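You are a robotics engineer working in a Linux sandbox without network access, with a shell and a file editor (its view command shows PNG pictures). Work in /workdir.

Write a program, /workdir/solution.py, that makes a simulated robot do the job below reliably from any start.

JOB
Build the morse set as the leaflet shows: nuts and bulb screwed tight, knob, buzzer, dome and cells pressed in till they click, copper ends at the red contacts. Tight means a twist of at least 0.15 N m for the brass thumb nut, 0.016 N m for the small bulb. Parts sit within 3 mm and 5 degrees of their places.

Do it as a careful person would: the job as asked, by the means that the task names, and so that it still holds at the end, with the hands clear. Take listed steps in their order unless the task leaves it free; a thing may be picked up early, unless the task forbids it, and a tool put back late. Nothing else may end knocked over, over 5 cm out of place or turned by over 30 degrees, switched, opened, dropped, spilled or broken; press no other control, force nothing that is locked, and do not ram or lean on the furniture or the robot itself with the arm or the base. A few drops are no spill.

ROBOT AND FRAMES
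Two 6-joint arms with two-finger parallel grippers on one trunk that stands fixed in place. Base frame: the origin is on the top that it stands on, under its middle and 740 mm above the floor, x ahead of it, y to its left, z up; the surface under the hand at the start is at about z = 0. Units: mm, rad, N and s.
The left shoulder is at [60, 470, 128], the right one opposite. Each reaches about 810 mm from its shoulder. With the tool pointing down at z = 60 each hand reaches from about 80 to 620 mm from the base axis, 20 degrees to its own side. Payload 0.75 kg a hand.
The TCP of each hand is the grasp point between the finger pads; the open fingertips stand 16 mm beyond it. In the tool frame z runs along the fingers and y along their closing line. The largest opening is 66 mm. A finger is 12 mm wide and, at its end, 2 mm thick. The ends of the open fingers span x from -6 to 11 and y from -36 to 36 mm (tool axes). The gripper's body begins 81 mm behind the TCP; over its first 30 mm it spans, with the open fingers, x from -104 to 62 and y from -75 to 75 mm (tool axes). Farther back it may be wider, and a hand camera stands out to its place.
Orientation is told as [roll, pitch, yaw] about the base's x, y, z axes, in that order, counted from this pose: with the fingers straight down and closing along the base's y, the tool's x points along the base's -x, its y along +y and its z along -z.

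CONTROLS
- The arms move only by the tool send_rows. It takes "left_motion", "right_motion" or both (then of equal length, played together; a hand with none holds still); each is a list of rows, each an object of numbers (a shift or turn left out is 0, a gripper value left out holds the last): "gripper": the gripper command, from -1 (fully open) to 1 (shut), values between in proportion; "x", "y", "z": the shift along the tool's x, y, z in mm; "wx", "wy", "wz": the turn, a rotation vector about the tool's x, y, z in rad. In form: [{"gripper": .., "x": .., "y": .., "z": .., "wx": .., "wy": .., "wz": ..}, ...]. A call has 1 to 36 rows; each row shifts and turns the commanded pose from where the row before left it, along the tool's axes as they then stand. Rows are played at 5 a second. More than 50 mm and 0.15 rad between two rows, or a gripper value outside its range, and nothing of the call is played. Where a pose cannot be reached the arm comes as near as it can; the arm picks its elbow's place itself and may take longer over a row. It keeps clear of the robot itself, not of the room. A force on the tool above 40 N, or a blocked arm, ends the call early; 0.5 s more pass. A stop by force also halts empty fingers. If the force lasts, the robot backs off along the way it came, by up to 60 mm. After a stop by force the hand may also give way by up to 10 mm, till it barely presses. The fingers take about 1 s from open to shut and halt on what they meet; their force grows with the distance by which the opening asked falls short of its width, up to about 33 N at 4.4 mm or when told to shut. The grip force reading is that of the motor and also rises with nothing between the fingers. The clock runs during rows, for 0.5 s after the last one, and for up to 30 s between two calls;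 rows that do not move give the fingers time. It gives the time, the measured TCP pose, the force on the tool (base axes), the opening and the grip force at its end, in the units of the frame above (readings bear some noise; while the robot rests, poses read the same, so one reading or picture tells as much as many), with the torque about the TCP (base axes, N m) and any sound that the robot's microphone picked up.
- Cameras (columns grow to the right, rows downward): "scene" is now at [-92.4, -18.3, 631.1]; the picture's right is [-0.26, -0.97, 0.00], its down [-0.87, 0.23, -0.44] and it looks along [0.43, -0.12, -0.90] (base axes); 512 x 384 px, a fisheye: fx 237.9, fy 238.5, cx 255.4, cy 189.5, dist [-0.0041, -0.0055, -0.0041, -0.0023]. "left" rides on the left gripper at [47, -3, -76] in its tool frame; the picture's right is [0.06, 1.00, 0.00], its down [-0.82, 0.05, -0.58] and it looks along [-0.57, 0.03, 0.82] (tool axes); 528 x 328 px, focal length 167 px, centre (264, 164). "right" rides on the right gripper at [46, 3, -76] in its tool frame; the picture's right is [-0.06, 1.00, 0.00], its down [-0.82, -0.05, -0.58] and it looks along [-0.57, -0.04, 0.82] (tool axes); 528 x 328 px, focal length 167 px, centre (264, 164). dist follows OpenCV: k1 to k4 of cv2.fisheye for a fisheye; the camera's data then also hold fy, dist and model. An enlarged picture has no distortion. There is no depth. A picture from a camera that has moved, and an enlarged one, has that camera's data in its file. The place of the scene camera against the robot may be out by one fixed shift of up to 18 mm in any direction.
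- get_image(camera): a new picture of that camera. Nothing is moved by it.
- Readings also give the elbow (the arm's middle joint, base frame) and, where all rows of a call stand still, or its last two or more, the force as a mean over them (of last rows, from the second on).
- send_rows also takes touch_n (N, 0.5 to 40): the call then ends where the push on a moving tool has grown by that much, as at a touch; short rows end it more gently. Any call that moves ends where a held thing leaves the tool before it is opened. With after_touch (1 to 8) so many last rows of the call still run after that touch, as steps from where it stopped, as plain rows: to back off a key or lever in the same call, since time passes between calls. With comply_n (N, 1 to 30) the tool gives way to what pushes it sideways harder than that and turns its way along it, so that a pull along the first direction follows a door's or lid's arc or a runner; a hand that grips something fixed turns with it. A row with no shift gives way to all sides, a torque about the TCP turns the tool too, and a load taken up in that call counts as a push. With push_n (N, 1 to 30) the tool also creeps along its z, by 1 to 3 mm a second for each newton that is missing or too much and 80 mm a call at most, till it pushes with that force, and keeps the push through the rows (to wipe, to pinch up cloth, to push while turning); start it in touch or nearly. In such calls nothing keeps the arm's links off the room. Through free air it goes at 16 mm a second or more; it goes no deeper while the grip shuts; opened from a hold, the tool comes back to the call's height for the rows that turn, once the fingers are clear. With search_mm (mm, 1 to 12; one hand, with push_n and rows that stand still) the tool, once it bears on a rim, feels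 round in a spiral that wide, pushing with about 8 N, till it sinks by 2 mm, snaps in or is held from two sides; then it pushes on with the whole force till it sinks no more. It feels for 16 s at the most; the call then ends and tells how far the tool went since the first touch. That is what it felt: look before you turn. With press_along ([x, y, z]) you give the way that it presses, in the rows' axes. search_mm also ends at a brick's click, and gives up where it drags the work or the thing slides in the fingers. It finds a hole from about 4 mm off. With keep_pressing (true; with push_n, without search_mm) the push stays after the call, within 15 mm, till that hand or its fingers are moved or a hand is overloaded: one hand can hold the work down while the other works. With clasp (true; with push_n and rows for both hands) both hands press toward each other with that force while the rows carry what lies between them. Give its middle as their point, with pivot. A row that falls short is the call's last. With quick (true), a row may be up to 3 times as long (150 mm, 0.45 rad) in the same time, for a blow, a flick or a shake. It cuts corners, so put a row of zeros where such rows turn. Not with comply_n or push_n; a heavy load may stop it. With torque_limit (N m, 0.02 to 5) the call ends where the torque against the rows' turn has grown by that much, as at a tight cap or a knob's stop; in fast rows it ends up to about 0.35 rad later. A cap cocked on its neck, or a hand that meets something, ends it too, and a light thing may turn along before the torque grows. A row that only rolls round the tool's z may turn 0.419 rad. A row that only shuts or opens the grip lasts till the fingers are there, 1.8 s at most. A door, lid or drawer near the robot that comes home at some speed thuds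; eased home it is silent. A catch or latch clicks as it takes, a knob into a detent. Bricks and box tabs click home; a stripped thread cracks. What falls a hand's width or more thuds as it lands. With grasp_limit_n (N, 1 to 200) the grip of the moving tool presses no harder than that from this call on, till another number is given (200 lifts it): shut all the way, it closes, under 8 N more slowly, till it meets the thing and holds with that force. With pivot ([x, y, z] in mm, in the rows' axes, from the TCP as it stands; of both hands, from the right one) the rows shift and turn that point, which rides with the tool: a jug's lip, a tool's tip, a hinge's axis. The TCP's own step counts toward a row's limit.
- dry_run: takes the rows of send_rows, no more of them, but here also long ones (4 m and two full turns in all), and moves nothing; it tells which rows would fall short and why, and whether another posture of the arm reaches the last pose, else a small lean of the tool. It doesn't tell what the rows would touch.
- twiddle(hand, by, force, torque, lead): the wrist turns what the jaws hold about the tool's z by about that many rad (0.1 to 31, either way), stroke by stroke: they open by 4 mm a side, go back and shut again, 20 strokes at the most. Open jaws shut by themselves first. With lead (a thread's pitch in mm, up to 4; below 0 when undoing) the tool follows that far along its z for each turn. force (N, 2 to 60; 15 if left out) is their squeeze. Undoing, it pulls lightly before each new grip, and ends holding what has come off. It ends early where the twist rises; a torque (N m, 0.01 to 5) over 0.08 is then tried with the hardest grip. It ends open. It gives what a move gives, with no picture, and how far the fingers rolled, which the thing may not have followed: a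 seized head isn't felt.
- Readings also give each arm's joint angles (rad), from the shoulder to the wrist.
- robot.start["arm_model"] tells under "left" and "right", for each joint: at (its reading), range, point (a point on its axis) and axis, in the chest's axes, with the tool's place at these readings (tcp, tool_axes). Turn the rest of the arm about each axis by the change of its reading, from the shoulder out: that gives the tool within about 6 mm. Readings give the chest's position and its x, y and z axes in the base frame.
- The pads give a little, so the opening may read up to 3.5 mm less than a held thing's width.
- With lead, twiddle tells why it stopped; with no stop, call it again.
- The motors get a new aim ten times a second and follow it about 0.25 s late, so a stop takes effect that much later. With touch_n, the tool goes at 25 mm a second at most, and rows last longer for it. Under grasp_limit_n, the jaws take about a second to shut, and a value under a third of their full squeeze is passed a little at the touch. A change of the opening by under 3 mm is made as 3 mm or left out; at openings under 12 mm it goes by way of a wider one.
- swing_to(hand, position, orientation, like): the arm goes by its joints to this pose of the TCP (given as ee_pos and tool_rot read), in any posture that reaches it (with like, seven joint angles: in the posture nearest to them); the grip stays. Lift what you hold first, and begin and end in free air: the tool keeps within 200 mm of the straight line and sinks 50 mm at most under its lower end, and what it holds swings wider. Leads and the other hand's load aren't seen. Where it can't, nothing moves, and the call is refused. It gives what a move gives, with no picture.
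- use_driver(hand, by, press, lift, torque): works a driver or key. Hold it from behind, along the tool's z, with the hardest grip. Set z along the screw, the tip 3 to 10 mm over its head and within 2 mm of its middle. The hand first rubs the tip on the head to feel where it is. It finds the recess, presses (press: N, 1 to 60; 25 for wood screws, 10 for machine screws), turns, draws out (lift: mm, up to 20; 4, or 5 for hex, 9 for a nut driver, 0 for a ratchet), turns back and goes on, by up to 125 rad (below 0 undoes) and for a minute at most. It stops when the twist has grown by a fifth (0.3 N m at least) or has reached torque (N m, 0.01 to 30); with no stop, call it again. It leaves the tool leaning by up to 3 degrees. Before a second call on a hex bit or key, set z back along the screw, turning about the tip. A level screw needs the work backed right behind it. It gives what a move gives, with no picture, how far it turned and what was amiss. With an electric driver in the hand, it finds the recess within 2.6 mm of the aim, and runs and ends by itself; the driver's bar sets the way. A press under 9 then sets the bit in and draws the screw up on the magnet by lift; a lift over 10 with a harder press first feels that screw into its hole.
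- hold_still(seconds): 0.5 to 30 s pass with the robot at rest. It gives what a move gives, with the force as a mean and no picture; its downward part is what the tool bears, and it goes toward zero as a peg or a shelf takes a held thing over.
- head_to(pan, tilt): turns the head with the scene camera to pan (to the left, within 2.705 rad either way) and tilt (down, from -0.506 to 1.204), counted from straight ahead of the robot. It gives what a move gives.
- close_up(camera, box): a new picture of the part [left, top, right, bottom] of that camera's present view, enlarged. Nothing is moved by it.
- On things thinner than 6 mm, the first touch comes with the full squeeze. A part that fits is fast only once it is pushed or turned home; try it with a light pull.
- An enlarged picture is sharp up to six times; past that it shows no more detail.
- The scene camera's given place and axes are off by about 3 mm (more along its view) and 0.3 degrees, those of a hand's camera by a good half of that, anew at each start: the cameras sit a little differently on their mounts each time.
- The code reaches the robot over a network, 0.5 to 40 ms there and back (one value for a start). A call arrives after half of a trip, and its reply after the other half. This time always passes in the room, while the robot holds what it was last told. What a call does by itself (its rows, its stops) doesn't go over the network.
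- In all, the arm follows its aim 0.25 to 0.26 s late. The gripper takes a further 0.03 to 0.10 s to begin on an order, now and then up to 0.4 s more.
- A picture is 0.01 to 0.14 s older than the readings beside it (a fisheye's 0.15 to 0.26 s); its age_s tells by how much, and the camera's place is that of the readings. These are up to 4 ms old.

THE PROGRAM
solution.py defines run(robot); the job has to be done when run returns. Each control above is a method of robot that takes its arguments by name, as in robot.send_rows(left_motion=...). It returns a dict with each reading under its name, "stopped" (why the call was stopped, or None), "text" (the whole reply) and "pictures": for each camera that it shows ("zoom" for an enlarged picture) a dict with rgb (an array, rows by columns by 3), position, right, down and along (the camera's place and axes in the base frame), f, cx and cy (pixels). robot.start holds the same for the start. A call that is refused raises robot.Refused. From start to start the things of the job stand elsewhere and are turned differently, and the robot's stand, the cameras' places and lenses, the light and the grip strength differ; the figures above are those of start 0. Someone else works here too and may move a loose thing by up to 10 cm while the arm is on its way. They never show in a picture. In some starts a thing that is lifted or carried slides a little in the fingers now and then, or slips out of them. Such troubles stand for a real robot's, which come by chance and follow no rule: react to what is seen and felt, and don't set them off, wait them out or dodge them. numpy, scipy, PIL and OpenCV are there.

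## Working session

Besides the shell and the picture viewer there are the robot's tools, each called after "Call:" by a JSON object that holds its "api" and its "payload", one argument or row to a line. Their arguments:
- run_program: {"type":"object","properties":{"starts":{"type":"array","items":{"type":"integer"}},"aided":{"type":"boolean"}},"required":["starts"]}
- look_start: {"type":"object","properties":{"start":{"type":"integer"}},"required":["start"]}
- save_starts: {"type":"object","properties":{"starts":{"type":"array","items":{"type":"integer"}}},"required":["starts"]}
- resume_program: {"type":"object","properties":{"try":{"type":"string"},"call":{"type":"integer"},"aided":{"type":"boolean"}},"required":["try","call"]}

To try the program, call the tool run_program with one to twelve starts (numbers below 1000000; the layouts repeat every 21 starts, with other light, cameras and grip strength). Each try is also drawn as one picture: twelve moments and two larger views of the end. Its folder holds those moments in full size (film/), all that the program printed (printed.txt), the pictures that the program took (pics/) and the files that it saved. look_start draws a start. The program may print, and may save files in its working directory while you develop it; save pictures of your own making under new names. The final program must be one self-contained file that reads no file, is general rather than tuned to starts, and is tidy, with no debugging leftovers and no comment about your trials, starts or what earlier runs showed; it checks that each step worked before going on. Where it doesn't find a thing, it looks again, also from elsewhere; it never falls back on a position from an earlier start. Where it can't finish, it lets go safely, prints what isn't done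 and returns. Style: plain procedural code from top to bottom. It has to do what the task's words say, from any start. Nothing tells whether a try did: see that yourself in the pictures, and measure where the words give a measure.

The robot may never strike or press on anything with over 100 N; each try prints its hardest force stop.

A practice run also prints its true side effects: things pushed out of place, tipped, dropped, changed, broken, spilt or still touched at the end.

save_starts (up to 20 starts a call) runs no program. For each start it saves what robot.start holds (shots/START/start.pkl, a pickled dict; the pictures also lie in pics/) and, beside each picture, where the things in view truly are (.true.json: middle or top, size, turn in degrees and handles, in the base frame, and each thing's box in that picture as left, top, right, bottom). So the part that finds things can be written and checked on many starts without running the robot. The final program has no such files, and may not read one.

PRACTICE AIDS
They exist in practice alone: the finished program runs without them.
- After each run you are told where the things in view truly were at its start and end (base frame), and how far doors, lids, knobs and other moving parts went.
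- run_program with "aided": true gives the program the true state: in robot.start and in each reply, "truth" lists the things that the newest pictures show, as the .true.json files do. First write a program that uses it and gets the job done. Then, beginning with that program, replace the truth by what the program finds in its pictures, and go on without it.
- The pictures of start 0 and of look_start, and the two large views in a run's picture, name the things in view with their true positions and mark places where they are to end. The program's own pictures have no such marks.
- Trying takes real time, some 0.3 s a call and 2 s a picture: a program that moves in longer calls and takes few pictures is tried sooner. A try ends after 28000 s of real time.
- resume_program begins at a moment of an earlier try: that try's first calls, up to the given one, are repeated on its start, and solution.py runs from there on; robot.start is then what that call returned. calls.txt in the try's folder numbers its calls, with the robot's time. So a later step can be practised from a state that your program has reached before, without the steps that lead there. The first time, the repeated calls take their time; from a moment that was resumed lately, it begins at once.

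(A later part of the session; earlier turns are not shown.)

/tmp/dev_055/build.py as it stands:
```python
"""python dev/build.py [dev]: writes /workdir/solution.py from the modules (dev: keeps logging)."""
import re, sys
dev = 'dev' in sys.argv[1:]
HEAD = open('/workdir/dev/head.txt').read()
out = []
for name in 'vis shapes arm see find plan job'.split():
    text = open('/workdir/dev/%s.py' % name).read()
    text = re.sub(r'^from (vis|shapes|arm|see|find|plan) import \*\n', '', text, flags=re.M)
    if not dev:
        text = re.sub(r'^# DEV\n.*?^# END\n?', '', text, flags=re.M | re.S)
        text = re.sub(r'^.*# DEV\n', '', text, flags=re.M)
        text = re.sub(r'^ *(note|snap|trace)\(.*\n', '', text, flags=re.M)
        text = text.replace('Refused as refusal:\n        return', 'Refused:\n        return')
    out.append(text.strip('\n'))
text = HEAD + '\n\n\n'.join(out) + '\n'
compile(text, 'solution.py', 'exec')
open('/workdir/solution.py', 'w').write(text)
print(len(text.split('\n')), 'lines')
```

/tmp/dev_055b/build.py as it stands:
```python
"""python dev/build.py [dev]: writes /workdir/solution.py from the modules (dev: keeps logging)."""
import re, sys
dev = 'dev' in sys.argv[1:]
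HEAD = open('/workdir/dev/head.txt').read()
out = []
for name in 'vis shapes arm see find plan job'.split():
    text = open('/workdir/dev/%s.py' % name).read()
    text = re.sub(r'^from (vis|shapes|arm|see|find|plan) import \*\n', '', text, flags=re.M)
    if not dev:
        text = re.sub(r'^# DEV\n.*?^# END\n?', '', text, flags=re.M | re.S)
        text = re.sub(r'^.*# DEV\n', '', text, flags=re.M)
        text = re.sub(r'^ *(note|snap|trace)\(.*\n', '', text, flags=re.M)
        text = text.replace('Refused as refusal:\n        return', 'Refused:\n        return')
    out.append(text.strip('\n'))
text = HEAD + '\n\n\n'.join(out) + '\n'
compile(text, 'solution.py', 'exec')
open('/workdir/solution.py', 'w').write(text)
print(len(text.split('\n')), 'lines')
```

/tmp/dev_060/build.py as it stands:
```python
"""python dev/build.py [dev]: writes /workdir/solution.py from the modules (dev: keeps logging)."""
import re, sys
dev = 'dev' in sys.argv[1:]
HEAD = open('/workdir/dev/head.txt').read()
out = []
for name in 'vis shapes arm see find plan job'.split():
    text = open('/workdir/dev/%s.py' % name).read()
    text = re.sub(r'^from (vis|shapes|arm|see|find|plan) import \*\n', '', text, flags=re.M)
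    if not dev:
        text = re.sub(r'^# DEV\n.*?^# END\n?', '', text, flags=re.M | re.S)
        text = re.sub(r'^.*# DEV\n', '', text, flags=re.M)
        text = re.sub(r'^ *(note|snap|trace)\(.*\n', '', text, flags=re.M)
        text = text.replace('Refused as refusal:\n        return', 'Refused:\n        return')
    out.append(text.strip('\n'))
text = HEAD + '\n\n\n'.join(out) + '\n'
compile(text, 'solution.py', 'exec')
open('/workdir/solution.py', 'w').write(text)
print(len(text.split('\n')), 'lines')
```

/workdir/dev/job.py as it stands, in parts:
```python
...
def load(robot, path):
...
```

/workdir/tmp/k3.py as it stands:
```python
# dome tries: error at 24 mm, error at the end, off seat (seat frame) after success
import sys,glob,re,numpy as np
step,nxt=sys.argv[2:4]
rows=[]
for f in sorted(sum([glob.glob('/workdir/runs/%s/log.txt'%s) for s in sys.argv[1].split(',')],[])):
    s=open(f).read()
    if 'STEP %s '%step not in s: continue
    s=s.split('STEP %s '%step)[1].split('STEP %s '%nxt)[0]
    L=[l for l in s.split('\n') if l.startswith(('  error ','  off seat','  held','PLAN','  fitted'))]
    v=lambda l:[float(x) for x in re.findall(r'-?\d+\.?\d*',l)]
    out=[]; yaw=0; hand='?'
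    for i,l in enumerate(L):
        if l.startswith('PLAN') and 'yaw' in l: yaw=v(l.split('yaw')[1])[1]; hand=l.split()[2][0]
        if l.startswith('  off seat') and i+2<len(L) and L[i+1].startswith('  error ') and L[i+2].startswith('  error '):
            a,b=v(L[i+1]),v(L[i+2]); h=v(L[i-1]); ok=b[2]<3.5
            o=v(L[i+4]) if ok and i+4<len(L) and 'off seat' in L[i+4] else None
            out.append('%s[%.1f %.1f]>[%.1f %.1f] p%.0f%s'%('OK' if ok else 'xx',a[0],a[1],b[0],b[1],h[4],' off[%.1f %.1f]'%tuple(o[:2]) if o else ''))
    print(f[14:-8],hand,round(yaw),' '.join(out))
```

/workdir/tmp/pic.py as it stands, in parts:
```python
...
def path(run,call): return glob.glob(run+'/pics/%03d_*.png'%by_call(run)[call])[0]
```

```bash
cd /workdir && cat dev/plan.py dev/shapes.py
```

```text
from find import *

# ---------------------------------------------------------------- choosing grips and ways

RELAY = (12, -14)  # a free spot on the board, where a part can wait for the other hand or for a better grip
# Grades of ease: the least bend of the elbow (rad); the least room from the robot's own body and from other things;
# and the play of the open fingers around a part in an unusual grip (mm).
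EASY, FAIR, TIGHT, CRAMPED = (dict(zip(('elbow', 'margin', 'room', 'play'), grade))
                              for grade in ((0.85, 18, 1, 11), (0.8, 6, 1, 11), (0, 2, 1, 11), (0, 2, -2, 6)))


def yaw_of(hand):
    return heading(hand @ pose(rotation=DOWN))


def safe_height(arm, *poses):
    """The height at which the hand and its load, which may droop, pass over everything: upright or turned like these."""
    highest = max(42, *(corners_of(*body)[:, 2].max() for body in obstacles(arm['scene']) if body[0] is not LEAFLET))
    corners, droop = np.r_[corners_of(GRIPPER_BODY, np.eye(4)), [(0, 0, 16)]], 0.08
    if arm['held']:
        load = SHAPES[kind(arm['held'][0])], arm['held'][1]
        corners, droop = np.r_[corners, corners_of(*load)], max(droop, np.hypot(*middle_of(*load)[:2]) / 350)
    hanging = np.concatenate([corners @ turn.T for turn in [DOWN, *(T[:3, :3] for T in poses)]])
    return highest + 16 - (hanging[:, 2] - droop * np.linalg.norm(hanging[:, :2], axis=1)).min()


def dry_run(arm, path):
    """Whether the robot can follow these joint angles without meeting itself."""
    some = np.linspace(0, len(path) - 1, min(len(path), 30)).round().astype(int)
    poses = [arm['sent']] + [forward(arm, aim_for(path[k]))[0] for k in some]
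    rows = [as_row(gap(a, b)) for a, b in zip(poses, poses[1:])]
    CALLS[0] += 1  # DEV
    try:
        text = arm['robot'].dry_run(**{arm['hand'] + '_motion': rows})['text']
    except arm['robot'].Refused as refusal:
        note('dry run refused', refusal)
        return False
    if 'fall short' in text: note('   dry run', text[:300].replace('\n', ' '))  # DEV
    return 'fall short' not in text


def route(arm, target, spare=0, then=()):
    """Joint angles up to a safe height, across and down to the target, and on through the poses of then; or None."""
    here = hand_pose(arm)
    height = safe_height(arm, here, target) + spare
    start, end = (raised(T, max(0, height - T[2, 3])) for T in (here, target))
    if np.linalg.norm(here[:2, 3] - target[:2, 3]) < 25 and np.abs(gap(here, target)[3:]).max() < 0.3:
        ways = [[(raised(here, max(0, target[2, 3] - here[2, 3])), 12)]]
    else:
        middle = (start[:3, 3] + end[:3, 3]) / 2
        out = np.r_[max(middle[0], 200), middle[1:]]
        ways = [[(start, 12)] + [(T, 35) for T in [*way, end]]
                for way in ([], [pointing_down(out)], [pose(out, start[:3, :3]), pose(out, end[:3, :3])])]
        ways.append([(raised(here, 12), 6), (pointing_down(out, yaw_of(here)), 20), (end, 35)])
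    for way in ways:
        stops = way + [(target, 10)]
        legs = [leg for leg, last in zip(stops, [(here,)] + stops) if np.abs(gap(last[0], leg[0])).max() > 1e-3]
        try:
            path = path_through(arm, arm['joints'], legs or [(target, 2)])
            more = [joint_path(arm, path[-1], T, 30)[-1] for T in then]
        except Trouble:
            continue
        if dry_run(arm, path[::len(path) // 20 + 1] + path[-1:] + more):
            return path
    return None


def travel(arm, target, opening=None):
    settle_aim(arm)
    path = route(arm, target)
    if path is None:
        raise Trouble('there is no way there')
    follow(arm, path, opening)


def park(arms, apart_from=None):
    for arm in arms:
        spot = pointing_down((290, 480 if arm['hand'] == 'left' else -480, 230))
        if arm is not apart_from and np.linalg.norm(hand_pose(arm)[:3, 3] - spot[:3, 3]) > 30:
            travel(arm, spot)


def awkwardness(arm, T, fingers, around, preferred, ease):
    """How poorly this pose suits the hand; infinite where it is out of reach, too cramped, or has failed twice."""
    room = clearance([(fingers + GRIPPER_BODY, T)], around)
    misses = sum((np.abs(gap(T, U)) < (6, 6, 2, 0.3, 0.3, 0.3)).all() for U in arm['scene']['missed'])
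    if room < ease['room'] or misses > 1:
        return np.inf
    poses = T, raised(T, max(0, safe_height(arm, T) + 12 - T[2, 3]))
    joints = [joints_for(arm, U) for U in poses]
    if joints[0][2] < ease['elbow'] or not all(within_reach(arm, U, q, 0.05) and q[4] > 0.3 for U, q in zip(poses, joints)):
        return np.inf
    yaw = np.angle(np.exp(1j * (yaw_of(T) - preferred)))
    return abs(yaw) + 4 * tilt_of(T, -UP) ** 2 + 0.4 * max(0, 7 - room) + 3 * max(0, 0.9 - joints[0][2]) + 2 * misses


def workable(arms, arm, T, margin):
    """Whether the hand can get to this pose, with this much room around it. The other arm is parked for it."""
    park(arms, arm)
    around = [pose(margin * np.array(way)) @ T for way in ((1, 0, -0.5), (0, 1, -0.5), (-1, 0, -0.5), (0, -1, -0.5))]
    return route(arm, raised(T, 30), 12, around) is not None


def grips_for(sort, usual, play):
    """Ways to hold a part: the hand's pose in the part's frame, the part's width there, the opening, and a risk."""
    part, grips = PARTS[sort], []
    listed = [((part['along'], 0, part['tips'] + 3), 0, 0, part['width'])] + OTHER_GRIPS[sort] * (not usual)
    for rank, (point, about_x, about_z, width) in enumerate(listed):
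        for flip in (0, 180)[:1 + (part['alike'] == 1 or about_x != 0)]:
            for pitch in [0] if usual or about_x else range(-180, 180, 10) if sort in ROUND else range(-50, 51, 25):
                turn = Rotation.from_euler('XZY', (about_x, about_z + flip, pitch), degrees=True).as_matrix()
                grips.append({'pose': pose(point, turn @ DOWN) @ pose((-part['aside'], 0, -13)), 'width': width,
                              'open': part['open'] if usual else width + play, 'risk': 0.35 * rank})
    return grips


def ways_to_lie(sort, poses, grip):
    """The like poses of a part in which this grip is from above; on a curved side it must also close level."""
    count, axis = (12, np.array([1, 0, 0])) if sort == 'cell' else (PARTS[sort]['alike'], UP)
    ways = [T @ pose(rotation=axis * 2 * np.pi * k / count) for T in poses for k in range(count)]
    return [T for T in ways if tilt_of(T @ grip['pose'], -UP) < 1.1 and (count < 12 or abs((T @ grip['pose'])[2, 1]) < 0.2)]


def roomier_place(scene, thing):
    """The shift along its flat ground after which a part has most room for the fingers; zero if it has enough."""
    sort, T, around = thing['kind'], thing['pose'], obstacles(scene, thing)
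    corners, middle = corners_of(SHAPES[sort], T), middle_of(SHAPES[sort], T)
    footprint = middle + 0.85 * (apply(T, SHAPES[sort][0]['points'][::4]) - middle)
    hands = [(finger_shape(grip['open'], grip['width'] + 2), U @ grip['pose']) for grip in grips_for(sort, False, TIGHT['play'])
             for U in ways_to_lie(sort, [T], grip) if tilt_of(U @ grip['pose'], -UP) < 0.1]

    def room(shift):
        return max((clearance([(fingers, pose(shift) @ hand)], around) for fingers, hand in hands), default=np.inf)

    def level(shift):
        way = np.concatenate([footprint + part * shift for part in (0.25, 0.5, 0.75, 1)])
        return np.abs(from_above(around, way[:, :2])[0] - corners[:, 2].min()).max() < 2.5

    shifts = [apply(pose(rotation=heading(T) * UP), (x, y, 0)) for x in range(-60, 61, 20) for y in range(-16, 17, 4)]
    options = [np.zeros(3), *filter(level, shifts if room(np.zeros(3)) < TIGHT['room'] else [])]
    return max(options, key=lambda shift: min(room(shift), 4) - np.linalg.norm(shift) / 40)


def plan_transfer(arms, thing, goals, usual, preferred, ease):
    """The best way to take the thing to one of the goals: an arm, its grip, and the poses at both ends; or None."""
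    sort, options = thing['kind'], []
    around = obstacles(arms[0]['scene'], thing)
    for grip in grips_for(sort, usual, ease['play']):
        fingers = finger_shape(grip['open'], grip['width'] + 2)
        ways = [ways_to_lie(sort, poses, grip) for poses in ([thing['pose']], goals)]
        for arm in arms if all(ways) else []:
            ends = []
            for poses, yaw in zip(ways, (preferred, PARTS[sort]['yaw'])):
                if all(ends):
                    costs = [(awkwardness(arm, T @ grip['pose'], fingers, around, yaw, ease), T) for T in poses]
                    ends.append(sorted((cost for cost in costs if cost[0] < np.inf), key=lambda cost: cost[0]))
            if all(ends):
                options.append((grip['risk'] + ends[0][0][0] + ends[1][0][0], arm, grip, ends))
    for _, arm, grip, ends in sorted(options, key=lambda option: option[0])[:12]:
        chosen = [next((T for _, T in end if workable(arms, arm, T @ grip['pose'], ease['margin'])), None) for end in ends]
        if all(T is not None for T in chosen):
            return arm, grip, *chosen
    return None


def waiting_places(arms, thing, tilt):
    """The poses in which a part can be let go, tilted so far, to wait. A lying one gets its top toward a shoulder."""
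    sort, scene = thing['kind'], arms[0]['scene']
    if sort == 'strip':
        rests = [T @ pose((0, 40, STRIP_REST)) for tray, T in scene['trays'] if tray is KEY_TRAY]
        return [turned(T, np.pi * (T[:3, 0] @ thing['pose'][:3, 0] < 0)) for T in rests]
    spot, around, places = apply(board_pose(scene['place']), (*RELAY, BOARD_TOP)), obstacles(scene, thing), []
    for turn in scene['place'][2] + np.radians(np.arange(0, 360, 30) if tilt or sort not in ROUND else [0]):
        T = posed(sort, spot, (turn, tilt, 0) if sort in ROUND else (turn, 0, tilt))
        T = raised(T, BOARD_TOP - corners_of(SHAPES[sort], T)[:, 2].min())
        handy = tilt < 0.9 or any(unit(arm['points'][0] - spot) @ T[:3, 2] > 0.6 * np.sin(tilt) for arm in arms)
        if handy and clearance([(SHAPES[sort], raised(T, 1))], around) > 0:
            places.append(T)
    return places


def plan_errand(arms, name, thing, attempt):
    """Chooses an arm and a grip that take the thing to its seat, or else to a place where it lies better."""
    scene, sort = arms[0]['scene'], thing['kind']
    board, tilt = board_pose(scene['place']), tilt_of(thing['pose'])
    # The goal (None for the seat, else the tilt in which it is to wait), whether the grip is the usual one, the ease.
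    choices = [(None, True, EASY), (None, True, FAIR), (0, True, FAIR), (None, True, TIGHT), (0, False, FAIR), (0, False, TIGHT)]
    choices += [(tilt - less, False, TIGHT) for less in np.radians([90, 70, 40, 0]) if tilt - less > 0.25 and sort != 'strip']
    choices.append((tilt * (tilt > 0.6), False, CRAMPED))
    if sort == 'strip' and all(np.hypot(*gap(T, thing['pose'])[1:3]) > 6 for T in waiting_places(arms, thing, 0)):
        choices.sort(key=lambda choice: choice[0] is None)  # only on its rests is the strip sure to lie level
    for goal, usual, ease in choices:
        direct = goal is None or (goal == 0 and sort == 'bulb')
        if not direct and thing.get('relayed') and abs(goal - tilt) < 0.25:
            continue
        goals = [board @ SEATS[name]] if direct else waiting_places(arms, thing, goal)
        plan = plan_transfer(arms, thing, goals, usual, 1.1 * attempt, ease)
        if plan:
            arm, grip, thing['pose'], end = plan
            note('PLAN', name, arm['hand'], 'direct' if direct else 'relay %d' % np.degrees(goal), usual, ease['margin'], 'yaw', np.degrees([yaw_of(T @ grip['pose']) for T in plan[2:]]), 'tilt', np.degrees([tilt_of(T @ grip['pose'], -UP) for T in plan[2:]]), 'grip', apply(grip['pose'], (PARTS[sort]['aside'], 0, 13)), grip['width'])
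            return arm, {'thing': thing, 'grip': grip, 'seat': inverse(board) @ end, 'direct': direct, 'usual': usual,
                         'setbacks': 0, 'misses': 0}
    raise Trouble('no hand can take the %s where it lies' % sort)
from vis import *

# ---------------------------------------------------------------- the kit (mm; the board's x runs right, y ahead)

BOARD_TOP, TRAY_FLOOR, STRIP_REST = 18.0, 4.0, 16.0
STUDS = [(-95, -55), (-40, -55)]
POST, RING, SOCKET = (85, -55), (28, 40), (92, 40)
HOLDERS = [(-92, 35), (-34, 35)]


def board_shape():
    top = BOARD_TOP
    shape = [box('wood', (-124.2, 124.2), (-84.15, 84.15), (0, top - 0.5), trust=0.3),
             box('wood', (-123.2, 123.2), (-83.2, 83.2), (1, top), trust=0),
             lathe('brass', [(4.86, top), (4.86, 26.8), (4.06, 27.6)], POST, 20),
             lathe('white', [(18.9, top), (18.9, 24.05)], RING), disc('any', 15.32, 24.05, RING),
             lathe('white', [(19.87, top), (19.87, 21.8)], SOCKET),
             lathe('brass', [(11.55, 21.8), (11.55, 30.3)], SOCKET, creases=True), disc('any', 5.08, 30.3, SOCKET)]
    shape += [lathe('brass', [(2.87, top), (2.87, 36.85), (2.07, 37.65)], stud, 20) for stud in STUDS]
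    for x, y in HOLDERS:
        floor, paint = 21.25, (21.25, 21.35)
        shape += [box('dark', (x - 16.3, x + 16.3), (y - 28.75, y + 28.75), (top, floor), trust=0.5),
                  box('white', (x - 8.57, x + 8.57), (y + 11.35, y + 15.55), paint),
                  box('white', (x - 2.1, x + 2.1), (y + 4.88, y + 22.02), paint),
                  box('white', (x - 7.37, x + 7.37), (y - 14.65, y - 10.9), paint)]
        for side, end in ((-1, 'dark'), (1, 'red')):
            shape += [box('dark', (x + side * 13.65, x + side * 16.38), (y - 28.65, y + 28.65), (floor, 28.4), trust=0.5),
                      box(end, (x - 12.6, x + 12.6), (y + side * 25.9, y + side * 28.8), (floor, 38.8), trust=0.5)]
    for material, path in [('dark', [(-98, 6), (-113, -8), (-116, -30), (-112, -47)]),
                           ('dark', [(-63.9, 62), (-62.2, 9)]),
                           ('red', [(-9, 73.9), (24, 72.2)]), ('red', [(29, 72), (88, 73.9)]),
                           ('red', [(28, 60), (27.9, 69)]), ('red', [(92, 61), (91.9, 70)]),
                           ('green', [(43.5, 29.4), (58, 12), (60, -30), (81.5, -51.5)]),
                           ('green', [(75.4, 29), (66, 12), (61, -6.1)])]:
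        shape += wire(material, path, top + 0.78, 0.72)
    return shape


def tray_shape(x, y):
    shape = [box('grey', (-x, x), (-y, y), (0, TRAY_FLOOR))]
    for side in (-1, 1):
        shape += [box('grey', (-x, x), (side * y, side * (y - 3)), (TRAY_FLOOR, 13)),
                  box('grey', (side * x, side * (x - 3)), (-y, y), (TRAY_FLOOR, 13))]
    return shape


def finger_shape(*openings):
    """Both fingers in the tool's frame, as they pass through these openings: wedges, and roots that only hide things."""
    wedge = [(x, y, 16) for x in (-1.1, 8.9) for y in (-0.08, 1.4)] + [(x, y, -24) for x in (-15.6, 17) for y in (4, 18.8)]
    root = [(x, y, z) for x, z, inner, outer in [(-17, -24, 4, 19), (18, -24, 4, 19), (-29, -52, 6, 27), (25, -36, 5, 26),
                                                 (32, -48, 5, 25), (32, -58, 5, 25), (20, -74, 6, 25), (-20, -74, 6, 25)]
            for y in (inner, outer)]
    return [solid(material, [(x, side * (y + opening / 2), z) for opening in openings for x, y, z in corners], trust=trust)
            for side in (-1, 1) for material, corners, trust in (('dark', wedge, 1), ('any', root, 0))]


def lying(material, profile, **options):
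    """A turned solid about the x axis; the profile lists (radius, x)."""
    return solid(material, [(x, r * np.cos(a), r * np.sin(a)) for r, x in profile for a in np.arange(40) * np.pi / 20],
                 **options)


BOARD = board_shape()
UNDER_BOARD = [box('table', (-135, 135), (-95, 95), (-1, 0), trust=0)]
TABLE_TOP = [box('table', (-1000, 1000), (-1000, 1000), (-50, 0), trust=0)]
KEY_TRAY = tray_shape(134, 84) + [box('grey', (x - 4, x + 4), ys, (TRAY_FLOOR, top), trust=0) for x in (-60, 60)
                                  for ys, top in (((22, 25), 19), ((25, 55), STRIP_REST), ((55, 58), 19))]
LAMP_TRAY = (tray_shape(109, 84) + [box('grey', (30, 70), (y - 1.5, y + 1.5), (TRAY_FLOOR, 11), trust=0) for y in (-50, -20, 20, 50)]
             + [lathe('grey', [(1.6, TRAY_FLOOR), (1.6, 13)], (7.6 * np.cos(a) - 70, 7.6 * np.sin(a)), 6, trust=0)
                for a in np.arange(10) * np.pi / 5])
GRIPPER_BODY = [box('any', (-104, 62), (-75, 75), (-130, -81), trust=0), box('any', (-50, 50), (-50, 50), (-240, -130), trust=0)]
ROBOT_FEET = [((0, 0), 45)] + [((x, y), radius) for x, radius in ((60, 120), (-40, 70)) for y in (-470, 470)]
LEAFLET = [solid('any', [(x, y, z) for x, z in ((0, 0), (134, 265), (193, 0)) for y in (-300, 300)], trust=0)]
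LEAFLET_FOOT = [box('grey', (0, 24), (-210, 210), (0, 1)), box('table', (-14, 0), (-210, 210), (0, 1))]
SHAPES = {
    'spacer': [box('dark', (-42.35, 42.35), (-10.95, 10.95), (0, 11.9), creases=True)]
              + [disc('black', 3.65, 11.9, (x, 0), sides=24) for x in (-27.5, 27.5)],
    'strip': [box('brass', (-104.8, 104.8), (-9.7, 9.7), (0.3, 1)),
              lathe('brass', [(2.7, 1), (2.7, 9.4), (2.1, 10)], (90, 0), 20, creases=True)]
             + [disc('any', 3.68, 1, (x, 0), sides=24, trust=3) for x in (-90, -35)],
    'nut': [lathe('brass', [(12.25, 4.5), (12.22, 14.5)], creases=True), disc('black', 2.95, 14.5, sides=24),
            lathe('brass', [(7.3, 0.1), (7.3, 4.5)], sides=24), disc('any', 7.4, 0.03), disc('black', 3.05, 0, sides=24)],
    'knob': [lathe('dark', [(9.85, 0), (9.85, 1.5), (7.5, 6)], trust=0.3, creases=True), disc('black', 3, 0, sides=24),
             lathe('dark', [(7.5, 6), (7.5, 11)], sides=24, trust=0.3), disc('dark', 13.62, 21.2, trust=2),
             lathe('dark', [(13.2, 10.4), (14.85, 12), (14.85, 19), (13.5, 21.1)], trust=0.15)],
    'buzzer': [lathe('dark', [(14.92, 0), (14.92, 18.5), (13.75, 19.6)]), disc('white', 11.03, 19.6),
               disc('dark', 9.4, 19.63), disc('brass', 3.2, 19.66, sides=20)],
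    'bulb': [lathe('glass', [(4.8, 13), (6.55, 15), (6.55, 26.3), (6, 27.5), (3, 30)], sides=24),
             disc('any', 3.05, 30, sides=24, trust=0.4),
             lathe('any', [(2, 0), (4.5, 2.4), (4.5, 13)], sides=24, trust=0.3)],
    'dome': [lathe('red', [(14.66, 0), (14.66, 28.3), (13.6, 32.3), (10.9, 35.2), (6, 37.5), (2, 38)])],
    'cell': [lying('blue', [(12.2, -24.4), (12.88, -23.7), (12.88, 10.7)]),
             lying('copper', [(12.88, 10.7), (12.88, 22.35), (12.2, 23.05)]),
             lying('grey', [(3.3, 23.05), (3.3, 25.2)], trust=0.3), lying('grey', [(9.1, -24.45), (9.1, -24.4)], trust=0)]}


# Where each part belongs on the board, in the leaflet's order.
SEATS = {'spacer': pose((-67.5, -55, BOARD_TOP)), 'strip': pose((-5, -55, 30)),
         'nut 1': pose((*STUDS[0], 31)), 'nut 2': pose((*STUDS[1], 31)), 'knob': pose((*POST, 31)),
         'buzzer': pose((*RING, BOARD_TOP)), 'bulb': pose((*SOCKET, 21.8)), 'dome': pose((*SOCKET, 21.8)),
         'cell 1': pose((*HOLDERS[0], 34.1), (0, 0, np.pi / 2)), 'cell 2': pose((*HOLDERS[1], 34.1), (0, 0, np.pi / 2))}

# alike: in how many turns it looks the same; turn step: of the search for it (degrees);
# tips, along: where the fingertips take it; aside: from the hand's roll axis; open, width, squeeze: the fingers;
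# entry, stop: how far above its seat it first meets the board, and where it comes to bear; fix: what makes it fast;
# yaw: how the hand is best turned over the seat.
COLUMNS = ('alike', 'turn step', 'tips', 'along', 'aside', 'open', 'width', 'squeeze', 'entry', 'stop', 'fix', 'yaw')
PARTS = {sort: dict(zip(COLUMNS, values)) for sort, values in {
    'spacer': (2, 10, 3, 0, 3.5, 44, 20.8, 200, 19.7, 0, None, 0),
    'strip': (1, 3, -7, -6, 3.5, 40, 18.9, 200, 7.7, 0, None, 0),
    'nut': (12, 360, 6.5, 0, 1.5, 40, 24.1, 200, 6.7, 5.5, 'screw', 1),
    'knob': (12, 360, 12.5, 0, 3, 46, 28.5, 200, 9, 2, 'press', -1),
    'buzzer': (12, 360, 9, 0, 3, 46, 28.5, 200, 6, 1.5, 'press', 0),
    'bulb': (12, 360, 18, 0, 1.5, 30, 12.2, 13, 8.5, 5.5, 'screw', 1),
    'dome': (12, 360, 18, 0, 3, 46, 28.2, 200, 30, 2, 'press', 0),
    'cell': (1, 15, -2.5, 0, 2.5, 42, 24.5, 200, 17.6, 8.5, 'press', 0)}.items()}
ROUND = ('nut', 'knob', 'buzzer', 'bulb', 'dome')
# Further grips, the safer ones first, for a part that lies awkwardly: the point between the pads, the hand's turns
# about the part's x and z (degrees), and the part's width there.
OTHER_GRIPS = {'spacer': [((x, y, z), turn, 0, width) for x in (0, -20, 20, -34, 34)
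                          for y, z, turn, width in ((0, 9, 0, 20.8), (3, 6, -90, 11))] + [((0, 0, 12.5), 0, 0, 20.8)],
               'strip': [((x, 0, z), 0, 0, 18.9) for z in (-4, -1.5, 0.5) for x in (-6, 25, -30, 55, -60)]
                        + [((90, 0, 5), 0, 90, 4.5)],
               'cell': [((x, 0, z), 0, 0, 24) for z in (0.5, 7) for x in (0, -12, 12)] + [((0, 0, 3), 0, 90, 48.5)],
               'nut': [((0, 0, 6), 0, 0, 24.1), ((0, 0, 7), 90, 0, 14)],
               'knob': [((0, 0, 13), 0, 0, 28.5), ((0, 0, 10.6), 90, 0, 20.5)],
               'buzzer': [((0, 0, 10), 90, 0, 19)], 'bulb': [((0, 0, 8), 0, 0, 10.5)], 'dome': [((0, 0, z), 0, 0, 28.2) for z in (7, 14)]}
# How a part may lie once it has fallen, as heading, pitch and roll (degrees).
ANY_TILT = [(turn, tilt, 0) for tilt, step in ((0, 360), (30, 45), (60, 30), (90, 20), (120, 30), (150, 45), (180, 360))
            for turn in range(0, 360, step)]
TUMBLES = {'spacer': [(turn, tilt, roll) for turn in (-8, 0, 8) for tilt in (-20, 0, 20) for roll in (-25, 0, 25, 90)],
           'strip': [(turn, tilt, roll) for turn in (0, 180) for tilt in (-7, 0, 7) for roll in (-50, -25, 0, 25, 50)],
           'cell': [(turn, tilt, 0) for turn in range(0, 360, 12) for tilt in (-20, 0, 20)] + [(0, -90, 0), (0, 90, 0)]}
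# The pitches and rolls (degrees) in which a part is at rest on a flat top.
STANCES = {'spacer': [(0, 0), (0, 90)], 'strip': [(0, 0)], 'nut': [(0, 0), (41, 0), (90, 0), (180, 0)],
           'knob': [(0, 0), (61, 0), (90, 0), (180, 0)], 'buzzer': [(0, 0), (90, 0), (180, 0)],
           'bulb': [(0, 0), (90, 0), (180, 0)], 'dome': [(0, 0), (90, 0)], 'cell': [(0, 0), (90, 0), (-90, 0)]}
NUT_TWIST, BULB_TWIST = 0.2, 0.07  # the least twist of the wrist (N m), its own friction included, that shows them to be tight
```

```bash
cd /workdir && cat dev/see.py && python tmp/k3.py '051*,061*' dome 'cell 1' | head -80
```

```text
from arm import *

# ---------------------------------------------------------------- looking with a hand's camera


def scatter(mm, degrees):
    """The covariance of a pose that is unsure by so much along and about its axes."""
    return np.diag(np.r_[np.broadcast_to(mm, 3), np.radians(np.broadcast_to(degrees, 3))] ** 2)


def level_scatter(shape, T, mm, degrees):
    """The same for a shape at this pose, but along and about level axes through its middle."""
    level = carried(pose(-middle_of(shape, T)) @ T)
    return level @ scatter(mm, degrees) @ level.T


def camera_at(arm):
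    return hand_pose(arm) @ arm['mount']


def photograph(arm, points=None, margin=8):
    """A picture from the hand: the whole view, or the part of it that holds these points."""
    if points is None:
        picture = arm['robot'].get_image(camera=arm['hand'])['pictures'][arm['hand']]
    else:
        lens = {**arm['lens'], 'pose': camera_at(arm)}
        size = np.array(lens['rgb'].shape[1::-1])
        pixels = np.clip(project(lens, points), 0, size)
        half = size / 2 * np.clip(((np.ptp(pixels, axis=0) + 2 * margin) / size).max(), 0.22, 0.9)
        middle = np.clip((pixels.min(0) + pixels.max(0)) / 2, half, size - half)
        window = np.r_[middle - half, middle + half].round().astype(int).tolist()
        picture = arm['robot'].close_up(camera=arm['hand'], box=window)['pictures']['zoom']
    CALLS[0] += 1  # DEV
    arm['joints'] = solve_joints(arm, camera_pose(picture) @ inverse(arm['read mount']), arm['joints'])
    return {**picture, 'pose': camera_at(arm)}


def hand_bodies(arm, with_part=True):
    """The fingers and what they hold."""
    hand = hand_pose(arm)
    if arm['held'] is None:
        return [(finger_shape(arm['width']), hand)]
    name, T = arm['held']
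    return [(finger_shape(arm['width'] + 1), hand)] + [(SHAPES[kind(name)], hand @ T)] * with_part


def kind(name):
    return name.split()[0]


def find_mount(arm):
    """Finds where the camera sits, from the open fingers in its picture."""
    pictures = [photograph(arm), photograph(arm, apply(hand_pose(arm), [(0, -45, 16), (0, 45, 16), (0, 0, -10)]))]
    fingers, guess = finger_shape(arm['width']), hand_pose(arm)
    fits = [fit_shape(pictures, fingers, guess, scatter(3, 0.15), start=nudged(guess, np.r_[shift, 0, 0, 0]))
            for shift in [(0, 0, 0), (3, 0, -2), (-3, 0, 2), (2, 0, 3), (-2, 0, -3)]]
    T, share, _ = max(fits, key=lambda fit: fit[1])
    note('mount', gap(guess, T), [round(f[1], 2) for f in fits])
    snap('mount', pictures[1], [(fingers, T)])
    if share > 0.8:
        arm['mount'] = inverse(T) @ camera_at(arm)
    return share > 0.8


def board_pose(place):
    return pose((place[0], place[1], 0), (0, 0, place[2]))


def assembly(scene, apart_from=None):
    """The board with the parts that are on it so far."""
    return BOARD + [s for name, shape in scene['fitted'].items() if name != apart_from for s in shape]


def look_at_board(arm, pictures, drift, search=0, also=()):
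    """The board's pose as these pictures show it, or None.

    The arm's errors and the board's place (x, y, turn) are estimated together, as in a Kalman filter;
    drift is how far the board may have gone since the last look (mm, degrees)."""
    scene, camera = arm['scene'], camera_at(arm)
    shape, guess = assembly(scene) + UNDER_BOARD, board_pose(scene['place'])
    state = np.r_[arm['errors'], scene['place']]

    def from_hand(x):
        return inverse(hand_pose(arm, errors=x[:12])) @ board_pose(x[12:])

    def hiding(T):
        return hand_bodies(arm) + [(part, T @ seat) for part, seat in also]

    slopes = np.column_stack([gap(from_hand(state), from_hand(state + 1e-5 * step)) / 1e-5 for step in np.eye(15)])
    doubt = arm['doubt'] + np.diag(np.r_[np.zeros(12), drift[0], drift[0], np.radians(drift[1])] ** 2)
    to_board = carried(from_hand(state))
    spread = slopes @ doubt @ slopes.T + to_board @ scatter(0.3, 0.15) @ to_board.T
    T = guess
    if search:
        turns = [pose(camera[:3, 3], angle * UP) @ pose(-camera[:3, 3]) @ guess for angle in (-0.09, -0.045, 0, 0.045, 0.09)]
        T = max((slide_shape(pictures[0], shape, turn, search, hiding(turn)) for turn in turns), key=lambda s: s[1])[0]
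        T = fit_shape(pictures[:1], shape, guess, spread, hiding(T), (6, 5, 4, 3, 2), T)[0]
    T, share, information = fit_shape(pictures, shape, guess, spread, hiding(T), (4, 2.5, 1.5, 0.8, 0.8), T)
    note('board', share, gap(guess, T) * [1, 1, 1, 57.3, 57.3, 57.3], 'sd', np.sqrt(np.diag(np.linalg.inv(information + np.linalg.inv(spread)))) * [1, 1, 1, 57.3, 57.3, 57.3])
    snap('board', pictures[0], [(shape, T)], hiding(T))
    if share < 0.55:
        return None
    gain = doubt @ slopes.T @ np.linalg.inv(spread)
    state = state + gain @ gap(guess, T)
    arm['doubt'] = doubt - gain @ (spread - np.linalg.inv(np.linalg.inv(spread) + information)) @ gain.T
    arm['errors'], scene['place'] = state[:12], state[12:]
    note('  errors', np.degrees(state[:6]), state[6:9], np.degrees(state[9:12]), state[12:14], np.degrees(state[14]))
    correction = camera_at(arm) @ inverse(camera)
    for picture in pictures:
        picture['pose'] = correction @ picture['pose']
    return correction @ T


def track_board(arm, pictures, also=()):
    for drift, search in (((1.0, 0.4), 0), ((10, 3), 24), ((25, 5), 54)):
        board = look_at_board(arm, pictures, drift, search, also)
        if board is not None:
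            return board
    raise Trouble('the board is not where it was')


def from_afar(shape):
    """The shape with all its edges trusted alike, and its glass white, as it looks while it mirrors no hand."""
    return [dict(s, trust=float(s['trust'] > 0), material=WHITE if s['material'] == GLASS else s['material']) for s in shape]


def look_at_part(arm, pictures, name, guess, spread, around=(), search=0, reaches=(3, 2, 1, 0.6, 0.6)):
    """A part's pose and the share of its outline that these pictures show; around lists what else is there."""
    shape, others, T = SHAPES[kind(name)], hand_bodies(arm, False) + list(around), guess
    if search:
        pixels = search * pictures[0]['f'] / np.linalg.norm(guess[:3, 3] - eye_of(pictures[0]))
        sought = from_afar(shape) if search > 10 and name == 'bulb' else shape
        T = slide_shape(pictures[0], sought, guess, pixels, others, max(1.5, pixels / 16))[0]
    T, share, information = fit_shape(pictures, shape, guess, spread, others, reaches, T)
    note(name, share, gap(guess, T) * [1, 1, 1, 57.3, 57.3, 57.3], 'sd', np.sqrt(np.diag(np.linalg.inv(information + np.linalg.inv(spread)))) * [1, 1, 1, 57.3, 57.3, 57.3])
    snap(name, pictures[-1], [(shape, T)], others)
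    return T, share


# DEV
SNAPS = [0]
def snap(tag, picture, bodies=(), others=()):
    import os
    os.makedirs('snap', exist_ok=True)
    im = cv2.resize(picture['rgb'], None, fx=1.5, fy=1.5, interpolation=cv2.INTER_CUBIC)
    for i, (sh, T) in enumerate(bodies):
        for p in outline(picture, sh, T, [b for j, b in enumerate(bodies) if j != i] + list(others))['pixels']:
            x, y = (p * 1.5).astype(int); im[y, x] = [(0, 255, 255), (255, 0, 255), (0, 255, 0)][i % 3]
    SNAPS[0] += 1
    cv2.putText(im, '%d %s' % (SNAPS[0], tag), (4, 16), 0, 0.55, (255, 255, 0), 1)
    cv2.imwrite('snap/%03d.jpg' % SNAPS[0], im[..., ::-1], [cv2.IMWRITE_JPEG_QUALITY, 93, cv2.IMWRITE_JPEG_SAMPLING_FACTOR, cv2.IMWRITE_JPEG_SAMPLING_FACTOR_444])
    note('      snap', SNAPS[0], tag)
# END
051_start22 r -4 OK[0.1 -0.0]>[-0.3 -0.0] p4 off[0.1 -0.5]
051_start23 r -1 OK[0.2 -0.4]>[0.9 0.5] p4 off[-0.2 0.4]
051_start24 r -2 OK[-0.3 0.1]>[-0.0 0.0] p1 off[-0.1 0.1]
051_start25 r -9 OK[-0.4 0.1]>[-0.7 -0.0] p3 off[0.1 -0.3]
051_start26 r -3 xx[0.0 -1.0]>[1.4 0.3] p2 xx[0.9 1.1]>[0.8 1.4] p6 xx[-0.3 -0.1]>[0.6 1.4] p7 xx[-0.5 -0.6]>[-0.3 1.6] p8 OK[-1.2 0.6]>[-0.2 -0.2] p8 off[-0.5 -0.0]
051_start27 r 3 xx[-0.3 -0.7]>[-0.0 0.2] p4 xx[-0.1 0.5]>[-0.4 0.1] p4 OK[-0.1 -0.6]>[0.3 -0.3] p4 off[0.0 -0.3]
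051_start28 r 0 OK[-0.8 -1.0]>[-0.7 -0.7] p0 off[-0.4 -0.4]
051_start31 r 11 OK[0.1 -0.2]>[-0.3 -0.4] p0 off[-0.1 -0.3]
051_start32 r -2 OK[-0.8 -0.8]>[-0.1 0.1] p2 off[-0.1 0.3]
051_start33 r -6 OK[-0.2 -0.1]>[-0.3 -0.6] p2 off[0.1 -0.4]
061_start34 r -6 xx[-0.1 -0.2]>[2.2 0.1] p2 xx[-0.2 -0.5]>[2.6 -0.5] p5 xx[-0.3 -0.2]>[2.8 0.0] p12 xx[-0.4 -0.3]>[1.7 0.4] p17 xx[-0.3 -0.5]>[1.7 0.2] p17 xx[-0.8 -0.4]>[0.5 0.4] p17 OK[0.3 -0.1]>[-0.4 -0.2] p18 off[-0.3 0.4]
061_start35 r -2 OK[-0.4 0.3]>[1.0 -0.3] p0 off[-0.7 -0.3]
061_start36 r -2 OK[-0.3 0.9]>[-0.7 -0.2] p2 off[-0.1 -0.4]
061_start37 r -11 OK[0.3 -0.4]>[-0.5 -0.3] p1 off[-0.6 -0.2]
061_start38 r -6 OK[-0.1 0.9]>[-0.2 0.2] p4 off[0.1 -0.0]
061_start39 r -4 OK[-0.8 0.1]>[0.2 -0.3] p1 off[-0.3 -0.1]
061_start40 r -2 xx[0.3 0.3]>[1.1 1.3] p0 OK[0.7 -0.7]>[0.0 0.1] p5 off[0.3 0.1]
061_start41 r -10 OK[-0.3 -0.3]>[-0.1 -0.0] p0 off[0.1 0.1]
061_start42 r -1 OK[0.2 -0.1]>[-0.1 -0.1] p2 off[-0.1 0.2]
061_start43 r -6 xx[-0.2 0.7]>[3.2 0.1] p2 OK[0.2 -0.4]>[-0.4 -0.6] p7 off[-0.2 -0.4]
```

```bash
cd /workdir && cat tmp/k3.py; awk '/^STEP dome/,/^STEP cell 1/' runs/061_start34/log.txt | grep -E "held|off seat|error \[|PLAN|heard|fitted" | cut -c1-200 | head -70
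```

```text
# dome tries: error at 24 mm, error at the end, off seat (seat frame) after success
import sys,glob,re,numpy as np
step,nxt=sys.argv[2:4]
rows=[]
for f in sorted(sum([glob.glob('/workdir/runs/%s/log.txt'%s) for s in sys.argv[1].split(',')],[])):
    s=open(f).read()
    if 'STEP %s '%step not in s: continue
    s=s.split('STEP %s '%step)[1].split('STEP %s '%nxt)[0]
    L=[l for l in s.split('\n') if l.startswith(('  error ','  off seat','  held','PLAN','  fitted'))]
    v=lambda l:[float(x) for x in re.findall(r'-?\d+\.?\d*',l)]
    out=[]; yaw=0; hand='?'
    for i,l in enumerate(L):
        if l.startswith('PLAN') and 'yaw' in l: yaw=v(l.split('yaw')[1])[1]; hand=l.split()[2][0]
        if l.startswith('  off seat') and i+2<len(L) and L[i+1].startswith('  error ') and L[i+2].startswith('  error '):
            a,b=v(L[i+1]),v(L[i+2]); h=v(L[i-1]); ok=b[2]<3.5
            o=v(L[i+4]) if ok and i+4<len(L) and 'off seat' in L[i+4] else None
            out.append('%s[%.1f %.1f]>[%.1f %.1f] p%.0f%s'%('OK' if ok else 'xx',a[0],a[1],b[0],b[1],h[4],' off[%.1f %.1f]'%tuple(o[:2]) if o else ''))
    print(f[14:-8],hand,round(yaw),' '.join(out))
PLAN dome right direct True 18 yaw [-29.85, -6.27] tilt [0.0, 0.0] grip [0.0, 0.0, 21.0] 28.2
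  error [0.29, -0.13, 0.12]
  error [0.29, -0.13, 0.12]
  held [3.79, 0.07, 34.04] [-0.3, 2.19, 0.47]
  off seat [-0.02, -1.02, 42.0, -0.09, 2.28, -0.04]
  held [3.84, 0.09, 34.05] [-0.35, 2.15, 0.48]
  off seat [0.94, -0.35, 35.65, -0.02, -0.13, -0.11]
  error [-0.05, -0.19, -0.71]
  error [2.25, 0.07, 5.54]
  held [5.51, 0.04, 33.47] [-0.13, 5.48, 0.47]
  off seat [-2.28, 1.99, 42.11, 0.15, 3.35, 0.08]
  held [5.53, 0.03, 33.45] [-0.04, 5.45, 0.47]
  off seat [0.6, 0.88, 35.85, 0.18, -0.09, -0.23]
  error [-0.19, -0.48, -0.22]
  error [2.62, -0.52, 4.95]
  held [7.65, 0.06, 32.89] [0.01, 11.58, 0.47]
  off seat [-2.71, 0.05, 42.54, 0.24, 6.14, -0.02]
  held [7.6, 0.06, 32.96] [-0.06, 11.56, 0.48]
  off seat [1.56, -1.16, 35.28, -0.18, -0.22, -0.32]
  error [-0.34, -0.2, -0.91]
  error [2.81, 0.04, 4.96]
  held [9.65, 0.28, 31.83] [-0.3, 16.67, 0.49]
  off seat [-2.22, 1.27, 42.54, 0.57, 4.91, 0.03]
  held [9.64, 0.26, 31.84] [-0.49, 16.65, 0.49]
  off seat [0.46, -0.51, 35.03, -0.14, 0.09, -0.28]
  error [-0.41, -0.27, -0.88]
  error [1.69, 0.39, 5.91]
  held [9.97, 0.21, 31.51] [-0.4, 16.93, 0.48]
  off seat [0.74, 0.26, 41.72, -0.02, 0.04, -0.17]
  held [10.05, 0.19, 31.35] [-0.31, 17.07, 0.48]
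  off seat [-0.79, -0.48, 36.06, -0.26, 0.28, 0.09]
  error [-0.31, -0.52, -0.5]
  error [1.69, 0.25, 6.1]
  held [10.37, 0.22, 31.03] [-0.3, 17.33, 0.48]
  off seat [-1.66, 0.17, 41.7, 0.06, 0.29, 0.06]
  held [10.43, 0.24, 30.96] [-0.28, 17.49, 0.48]
  off seat [0.23, -2.02, 36.11, -0.03, 0.17, 0.14]
  error [-0.81, -0.37, -0.32]
  error [0.47, 0.42, 6.18]
  held [10.65, 0.24, 30.76] [-0.3, 17.69, 0.48]
  off seat [4.58, 1.3, 42.38, -0.04, 0.2, 0.45]
  held [10.64, 0.27, 30.68] [-0.28, 17.81, 0.48]
  off seat [-0.51, 0.12, 35.75, -0.13, 0.39, 0.21]
  error [0.31, -0.14, -0.21]
  error [-0.4, -0.2, 0.52]
  held [10.84, 0.19, 30.54] [-0.24, 18.0, 0.48]
  off seat [-0.28, 0.41, 2.73, 0.08, 0.37, -0.24]
   #600 r send_rows 5  t 991.1 [186.62, -113.2, 54.8] w 28.2 F [-0.6, 2.4, 16.1] heard: snap
  fitted [-0.37, 0.01, 0.63, -0.35, -0.14, 0.12]
```

```bash
cd /workdir && cat tmp/res2.sh; cat tmp/ed.py; grep -h "heard" runs/061_*/log.txt runs/051_*/log.txt | sed 's/.*heard/heard/' | sort | uniq -c; grep -h "^STEP" runs/061_start35/log.txt; awk '/^STEP nut 1/,/^STEP nut 2/' runs/061_start35/log.txt | grep -E "twist|fitted|stroke" | cut -c1-160
```

```text
#!/bin/bash
# res2.sh RUN DUMP STOPSTEP: dev build that resumes from a dump and ends before STOPSTEP
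d=$(ls -d /workdir/runs/$1*|head -1)
python /workdir/dev/build.py dev >/dev/null
cat >> /workdir/solution.py <<EOT
plain_dump = dump
def dump(arms, tag):
    if tag == '$3': raise StopIteration
    plain_dump(arms, tag)
def run(robot):
    arms = load(robot,'$d/$2.pkl')
    for a in arms: a['errand'] = a['held'] = None; take_reading(a, robot.get_state()) if 0 else None
    try:
        survey(arms, kind([n for n in SEATS if n not in arms[0]['scene']['fitted']][0])); build(arms)
    except StopIteration: finish(arms)
EOT
def sub(f,a,b,n=1):
    f='/workdir/dev/'+f+'.py'; s=open(f).read(); assert a in s,(f,a); open(f,'w').write(s.replace(a,b,n))
def fn(f,name,new):
    """replace a whole top-level function (new may be '' or hold several)"""
    import re
    f='/workdir/dev/'+f+'.py'; s=open(f).read()
    m=re.search(r'^def %s\(.*?(?=^\S|\Z)'%name,s,flags=re.M|re.S); assert m,name
    open(f,'w').write((s[:m.start()]+(new.strip('\n')+'\n\n\n' if new else '')+s[m.end():]).rstrip('\n')+'\n')
    100 heard: snap
STEP spacer call 2 time 0.8 1.5
STEP strip call 57 time 113.2 9.8
STEP nut 1 call 86 time 157.9 9.8
STEP nut 2 call 229 time 403.4 168.8
STEP knob call 362 time 604.9 168.8
STEP buzzer call 450 time 654.2 747.0
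STEP bulb call 481 time 654.2 796.7
STEP dome call 566 time 654.2 936.0
STEP cell 1 call 613 time 654.2 991.1
STEP cell 2 call 643 time 654.2 1037.7
strokes 1.145 [np.float64(1.2000000000000002), np.float64(-2.4)]
  fitted [0.33, -0.87, 5.66, -2.13, 0.24, -0.11]
  stroke twist 0.084 True [185.18, -42.79, -1.48]
  fitted [0.89, -0.7, 5.78, -0.6, 0.61, -0.13]
  stroke twist 0.082 True [185.56, -42.3, -1.49]
  fitted [0.99, -0.75, 5.3, -1.29, 0.2, -0.01]
  stroke twist 0.107 True [186.32, -41.63, -1.5]
  fitted [0.52, -0.83, 4.12, -1.84, -0.04, -0.03]
  stroke twist 0.095 True [186.95, -41.02, -1.5]
  fitted [0.5, -0.69, 3.55, -1.14, 0.06, -0.11]
  stroke twist 0.043 True [187.39, -40.64, -1.51]
  fitted [0.64, -0.7, 3.19, -2.34, 0.21, -0.07]
  stroke twist 0.066 True [187.09, -40.55, -1.51]
  fitted [0.52, -0.87, 2.45, -2.18, 0.2, -0.02]
  stroke twist 0.039 True [187.03, -40.47, -1.51]
  fitted [0.5, -0.69, 1.87, -1.77, -0.44, -0.11]
  stroke twist 0.068 True [187.07, -40.5, -1.51]
  fitted [1.24, -0.76, 2.66, 0.57, 1.22, -0.07]
  stroke twist 0.051 True [187.0, -40.49, -1.51]
  fitted [0.51, -0.82, 0.73, -2.3, -0.19, -0.09]
  stroke twist 0.02 False [186.78, -40.47, -1.5]
  fitted [0.31, -0.95, 0.48, -1.03, 0.37, -0.01]
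    twist 0.204 24.2 [0.35, -0.07, 0.19] 25.0
    twist 0.293 24.2 [0.41, 0.13, 0.34] 24.9
  fitted [-0.51, 0.11, -0.45, 0.06, 0.1, -0.12]
```

```bash
cd /workdir && for f in runs/061_*/log.txt runs/051_*/log.txt; do python - "$f" <<'E'
import sys,re
s=open(sys.argv[1]).read()
out=[]
for a,b in (('nut 1','nut 2'),('nut 2','knob')):
    t=s.split('STEP '+a)[1].split('STEP '+b)[0]
    groups=[];cur=[]
    for l in t.split('\n'):
        if l.startswith('    twist'): cur.append(float(l.split()[1]))
        elif l.startswith('  fitted') and cur: groups.append(cur);cur=[]
    out.append(' | '.join(' '.join('%.2f'%x for x in g) for g in groups))
print(sys.argv[1][5:16],'  N1:',out[0],'\n              N2:',out[1])
E
done
```

```text
061_start34   N1: 0.25 0.29 
              N2: 0.19 0.18 0.23 0.27
061_start35   N1: 0.20 0.29 
              N2: 0.10 0.23 0.27
061_start36   N1: 0.23 0.28 
              N2: 0.24 0.18 0.20 0.21 0.30
061_start37   N1: 0.20 0.26 0.26 0.31 
              N2: 0.23 0.21 0.22 0.27
061_start38   N1: 0.20 0.23 0.20 0.20 0.16 0.20 0.26 
              N2: 0.19 0.11 0.17 0.24 0.14 0.10 0.20 0.24 | 0.14 0.14 0.22 0.21 0.16 0.17 0.20 0.23 | 0.22 0.17 0.15 0.21 0.23
061_start39   N1: 0.16 0.22 0.29 
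              N2: 0.25 0.20 0.27
061_start40   N1: 0.27 
              N2: 0.20 0.29
061_start41   N1: 0.13 0.22 0.26 
              N2: 0.18 0.17 0.19 0.24 0.24 0.24 0.22 0.29
061_start42   N1: 0.24 0.32 
              N2: 0.27
061_start43   N1: 0.21 0.25 0.31 
              N2: 0.32
051_start22   N1: 0.31 
              N2: 0.23 0.24 0.28
051_start23   N1: 0.22 0.29 
              N2: 0.19 0.28
051_start24   N1: 0.30 
              N2: 0.24 0.29
051_start25   N1: 0.21 0.29 
              N2: 0.16 0.20 0.26
051_start26   N1: 0.24 0.26 
              N2: 0.17 0.26
051_start27   N1: 0.28 
              N2: 0.25 0.30
051_start28   N1: 0.20 0.22 0.28 
              N2: 0.23 0.25 0.18 0.13 0.21 0.25 0.18 0.15 | 0.16 0.22 0.21 0.11 0.19 0.26 0.22 0.21 | 0.18 0.20 0.20 0.18 0.18 0.24 0.25 0.18 | 0.10 0.18 0.24 0.15 0.12 0.20 0.20 0.17 | 0.16 0.21 0.24 0.18 0.16 0.21 0.24 0.14 | 0.14 0.18 0.24 0.15 0.10 0.17 0.23 0.17 | 0.18 0.18 0.19 0.23 0.16 0.15 0.22 0.22 | 0.16 0.17 0.21 0.21 0.16 0.16 0.20 0.25 | 0.18 0.15 0.20 0.25 0.13 0.12 0.24 0.24 | 0.14 0.19 0.21 0.23 0.15 0.16 0.18 0.22 | 0.20 0.13 0.20 0.21 0.19 0.11 0.20 0.24 | 0.18 0.14 0.20 0.25 0.19 0.12 0.17 0.22 | 0.22 0.13 0.20 0.22 0.19 0.13 0.20 0.26 | 0.26
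051_start31   N1: 0.21 0.17 0.21 0.14 0.18 0.24 0.15 0.23 | 0.17 0.14 0.23 0.21 0.14 0.24 0.26 0.20 | 0.10 0.20 0.23 0.19 0.14 0.22 0.31 
              N2: 0.16 0.16 0.26
051_start32   N1: 0.26 0.30 
              N2: 0.23 0.29
051_start33   N1: 0.21 0.23 0.25 0.36 
              N2: 0.32
```

```bash
cd /workdir && cat tmp/slip.sh | head -60; grep -h "^STEP" runs/061_start38/log.txt | head -5; python - <<'E'
import json
print(json.dumps(json.load(open('/workdir/start0/pics/000_scene.true.json')) if __import__('os').path.exists('/workdir/start0/pics/000_scene.true.json') else __import__('glob').glob('/workdir/shots/*/*'))[:1500])
E
```

```text
#!/bin/bash
# slip.sh SEED 'ORDER expr' 'DROPS expr'
python /workdir/dev/build.py dev >/dev/null
cat /workdir/tmp/x_slip.py >> /workdir/solution.py
echo "SEED = $1; ORDER = $2; DROPS = ${3:-ORDER}" >> /workdir/solution.py
STEP spacer call 2 time 0.8 1.5
STEP strip call 86 time 149.0 9.8
STEP nut 1 call 142 time 233.7 9.8
STEP nut 2 call 263 time 427.5 9.8
STEP knob call 434 time 651.8 9.8
["/workdir/shots/3/start.pkl", "/workdir/shots/3/pics", "/workdir/shots/8/start.pkl", "/workdir/shots/8/pics", "/workdir/shots/5/start.pkl", "/workdir/shots/5/pics", "/workdir/shots/17/start.pkl", "/workdir/shots/17/pics", "/workdir/shots/9/start.pkl", "/workdir/shots/9/pics", "/workdir/shots/2/start.pkl", "/workdir/shots/2/pics", "/workdir/shots/11/start.pkl", "/workdir/shots/11/pics", "/workdir/shots/13/start.pkl", "/workdir/shots/13/pics", "/workdir/shots/6/start.pkl", "/workdir/shots/6/pics", "/workdir/shots/14/start.pkl", "/workdir/shots/14/pics", "/workdir/shots/19/start.pkl", "/workdir/shots/19/pics", "/workdir/shots/7/start.pkl", "/workdir/shots/7/pics", "/workdir/shots/0/start.pkl", "/workdir/shots/0/pics", "/workdir/shots/10/start.pkl",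 "/workdir/shots/10/pics", "/workdir/shots/18/start.pkl", "/workdir/shots/18/pics", "/workdir/shots/15/start.pkl", "/workdir/shots/15/pics", "/workdir/shots/12/start.pkl", "/workdir/shots/12/pics", "/workdir/shots/16/start.pkl", "/workdir/shots/16/pics", "/workdir/shots/4/start.pkl", "/workdir/shots/4/pics", "/workdir/shots/1/start.pkl", "/workdir/shots/1/pics"]
```

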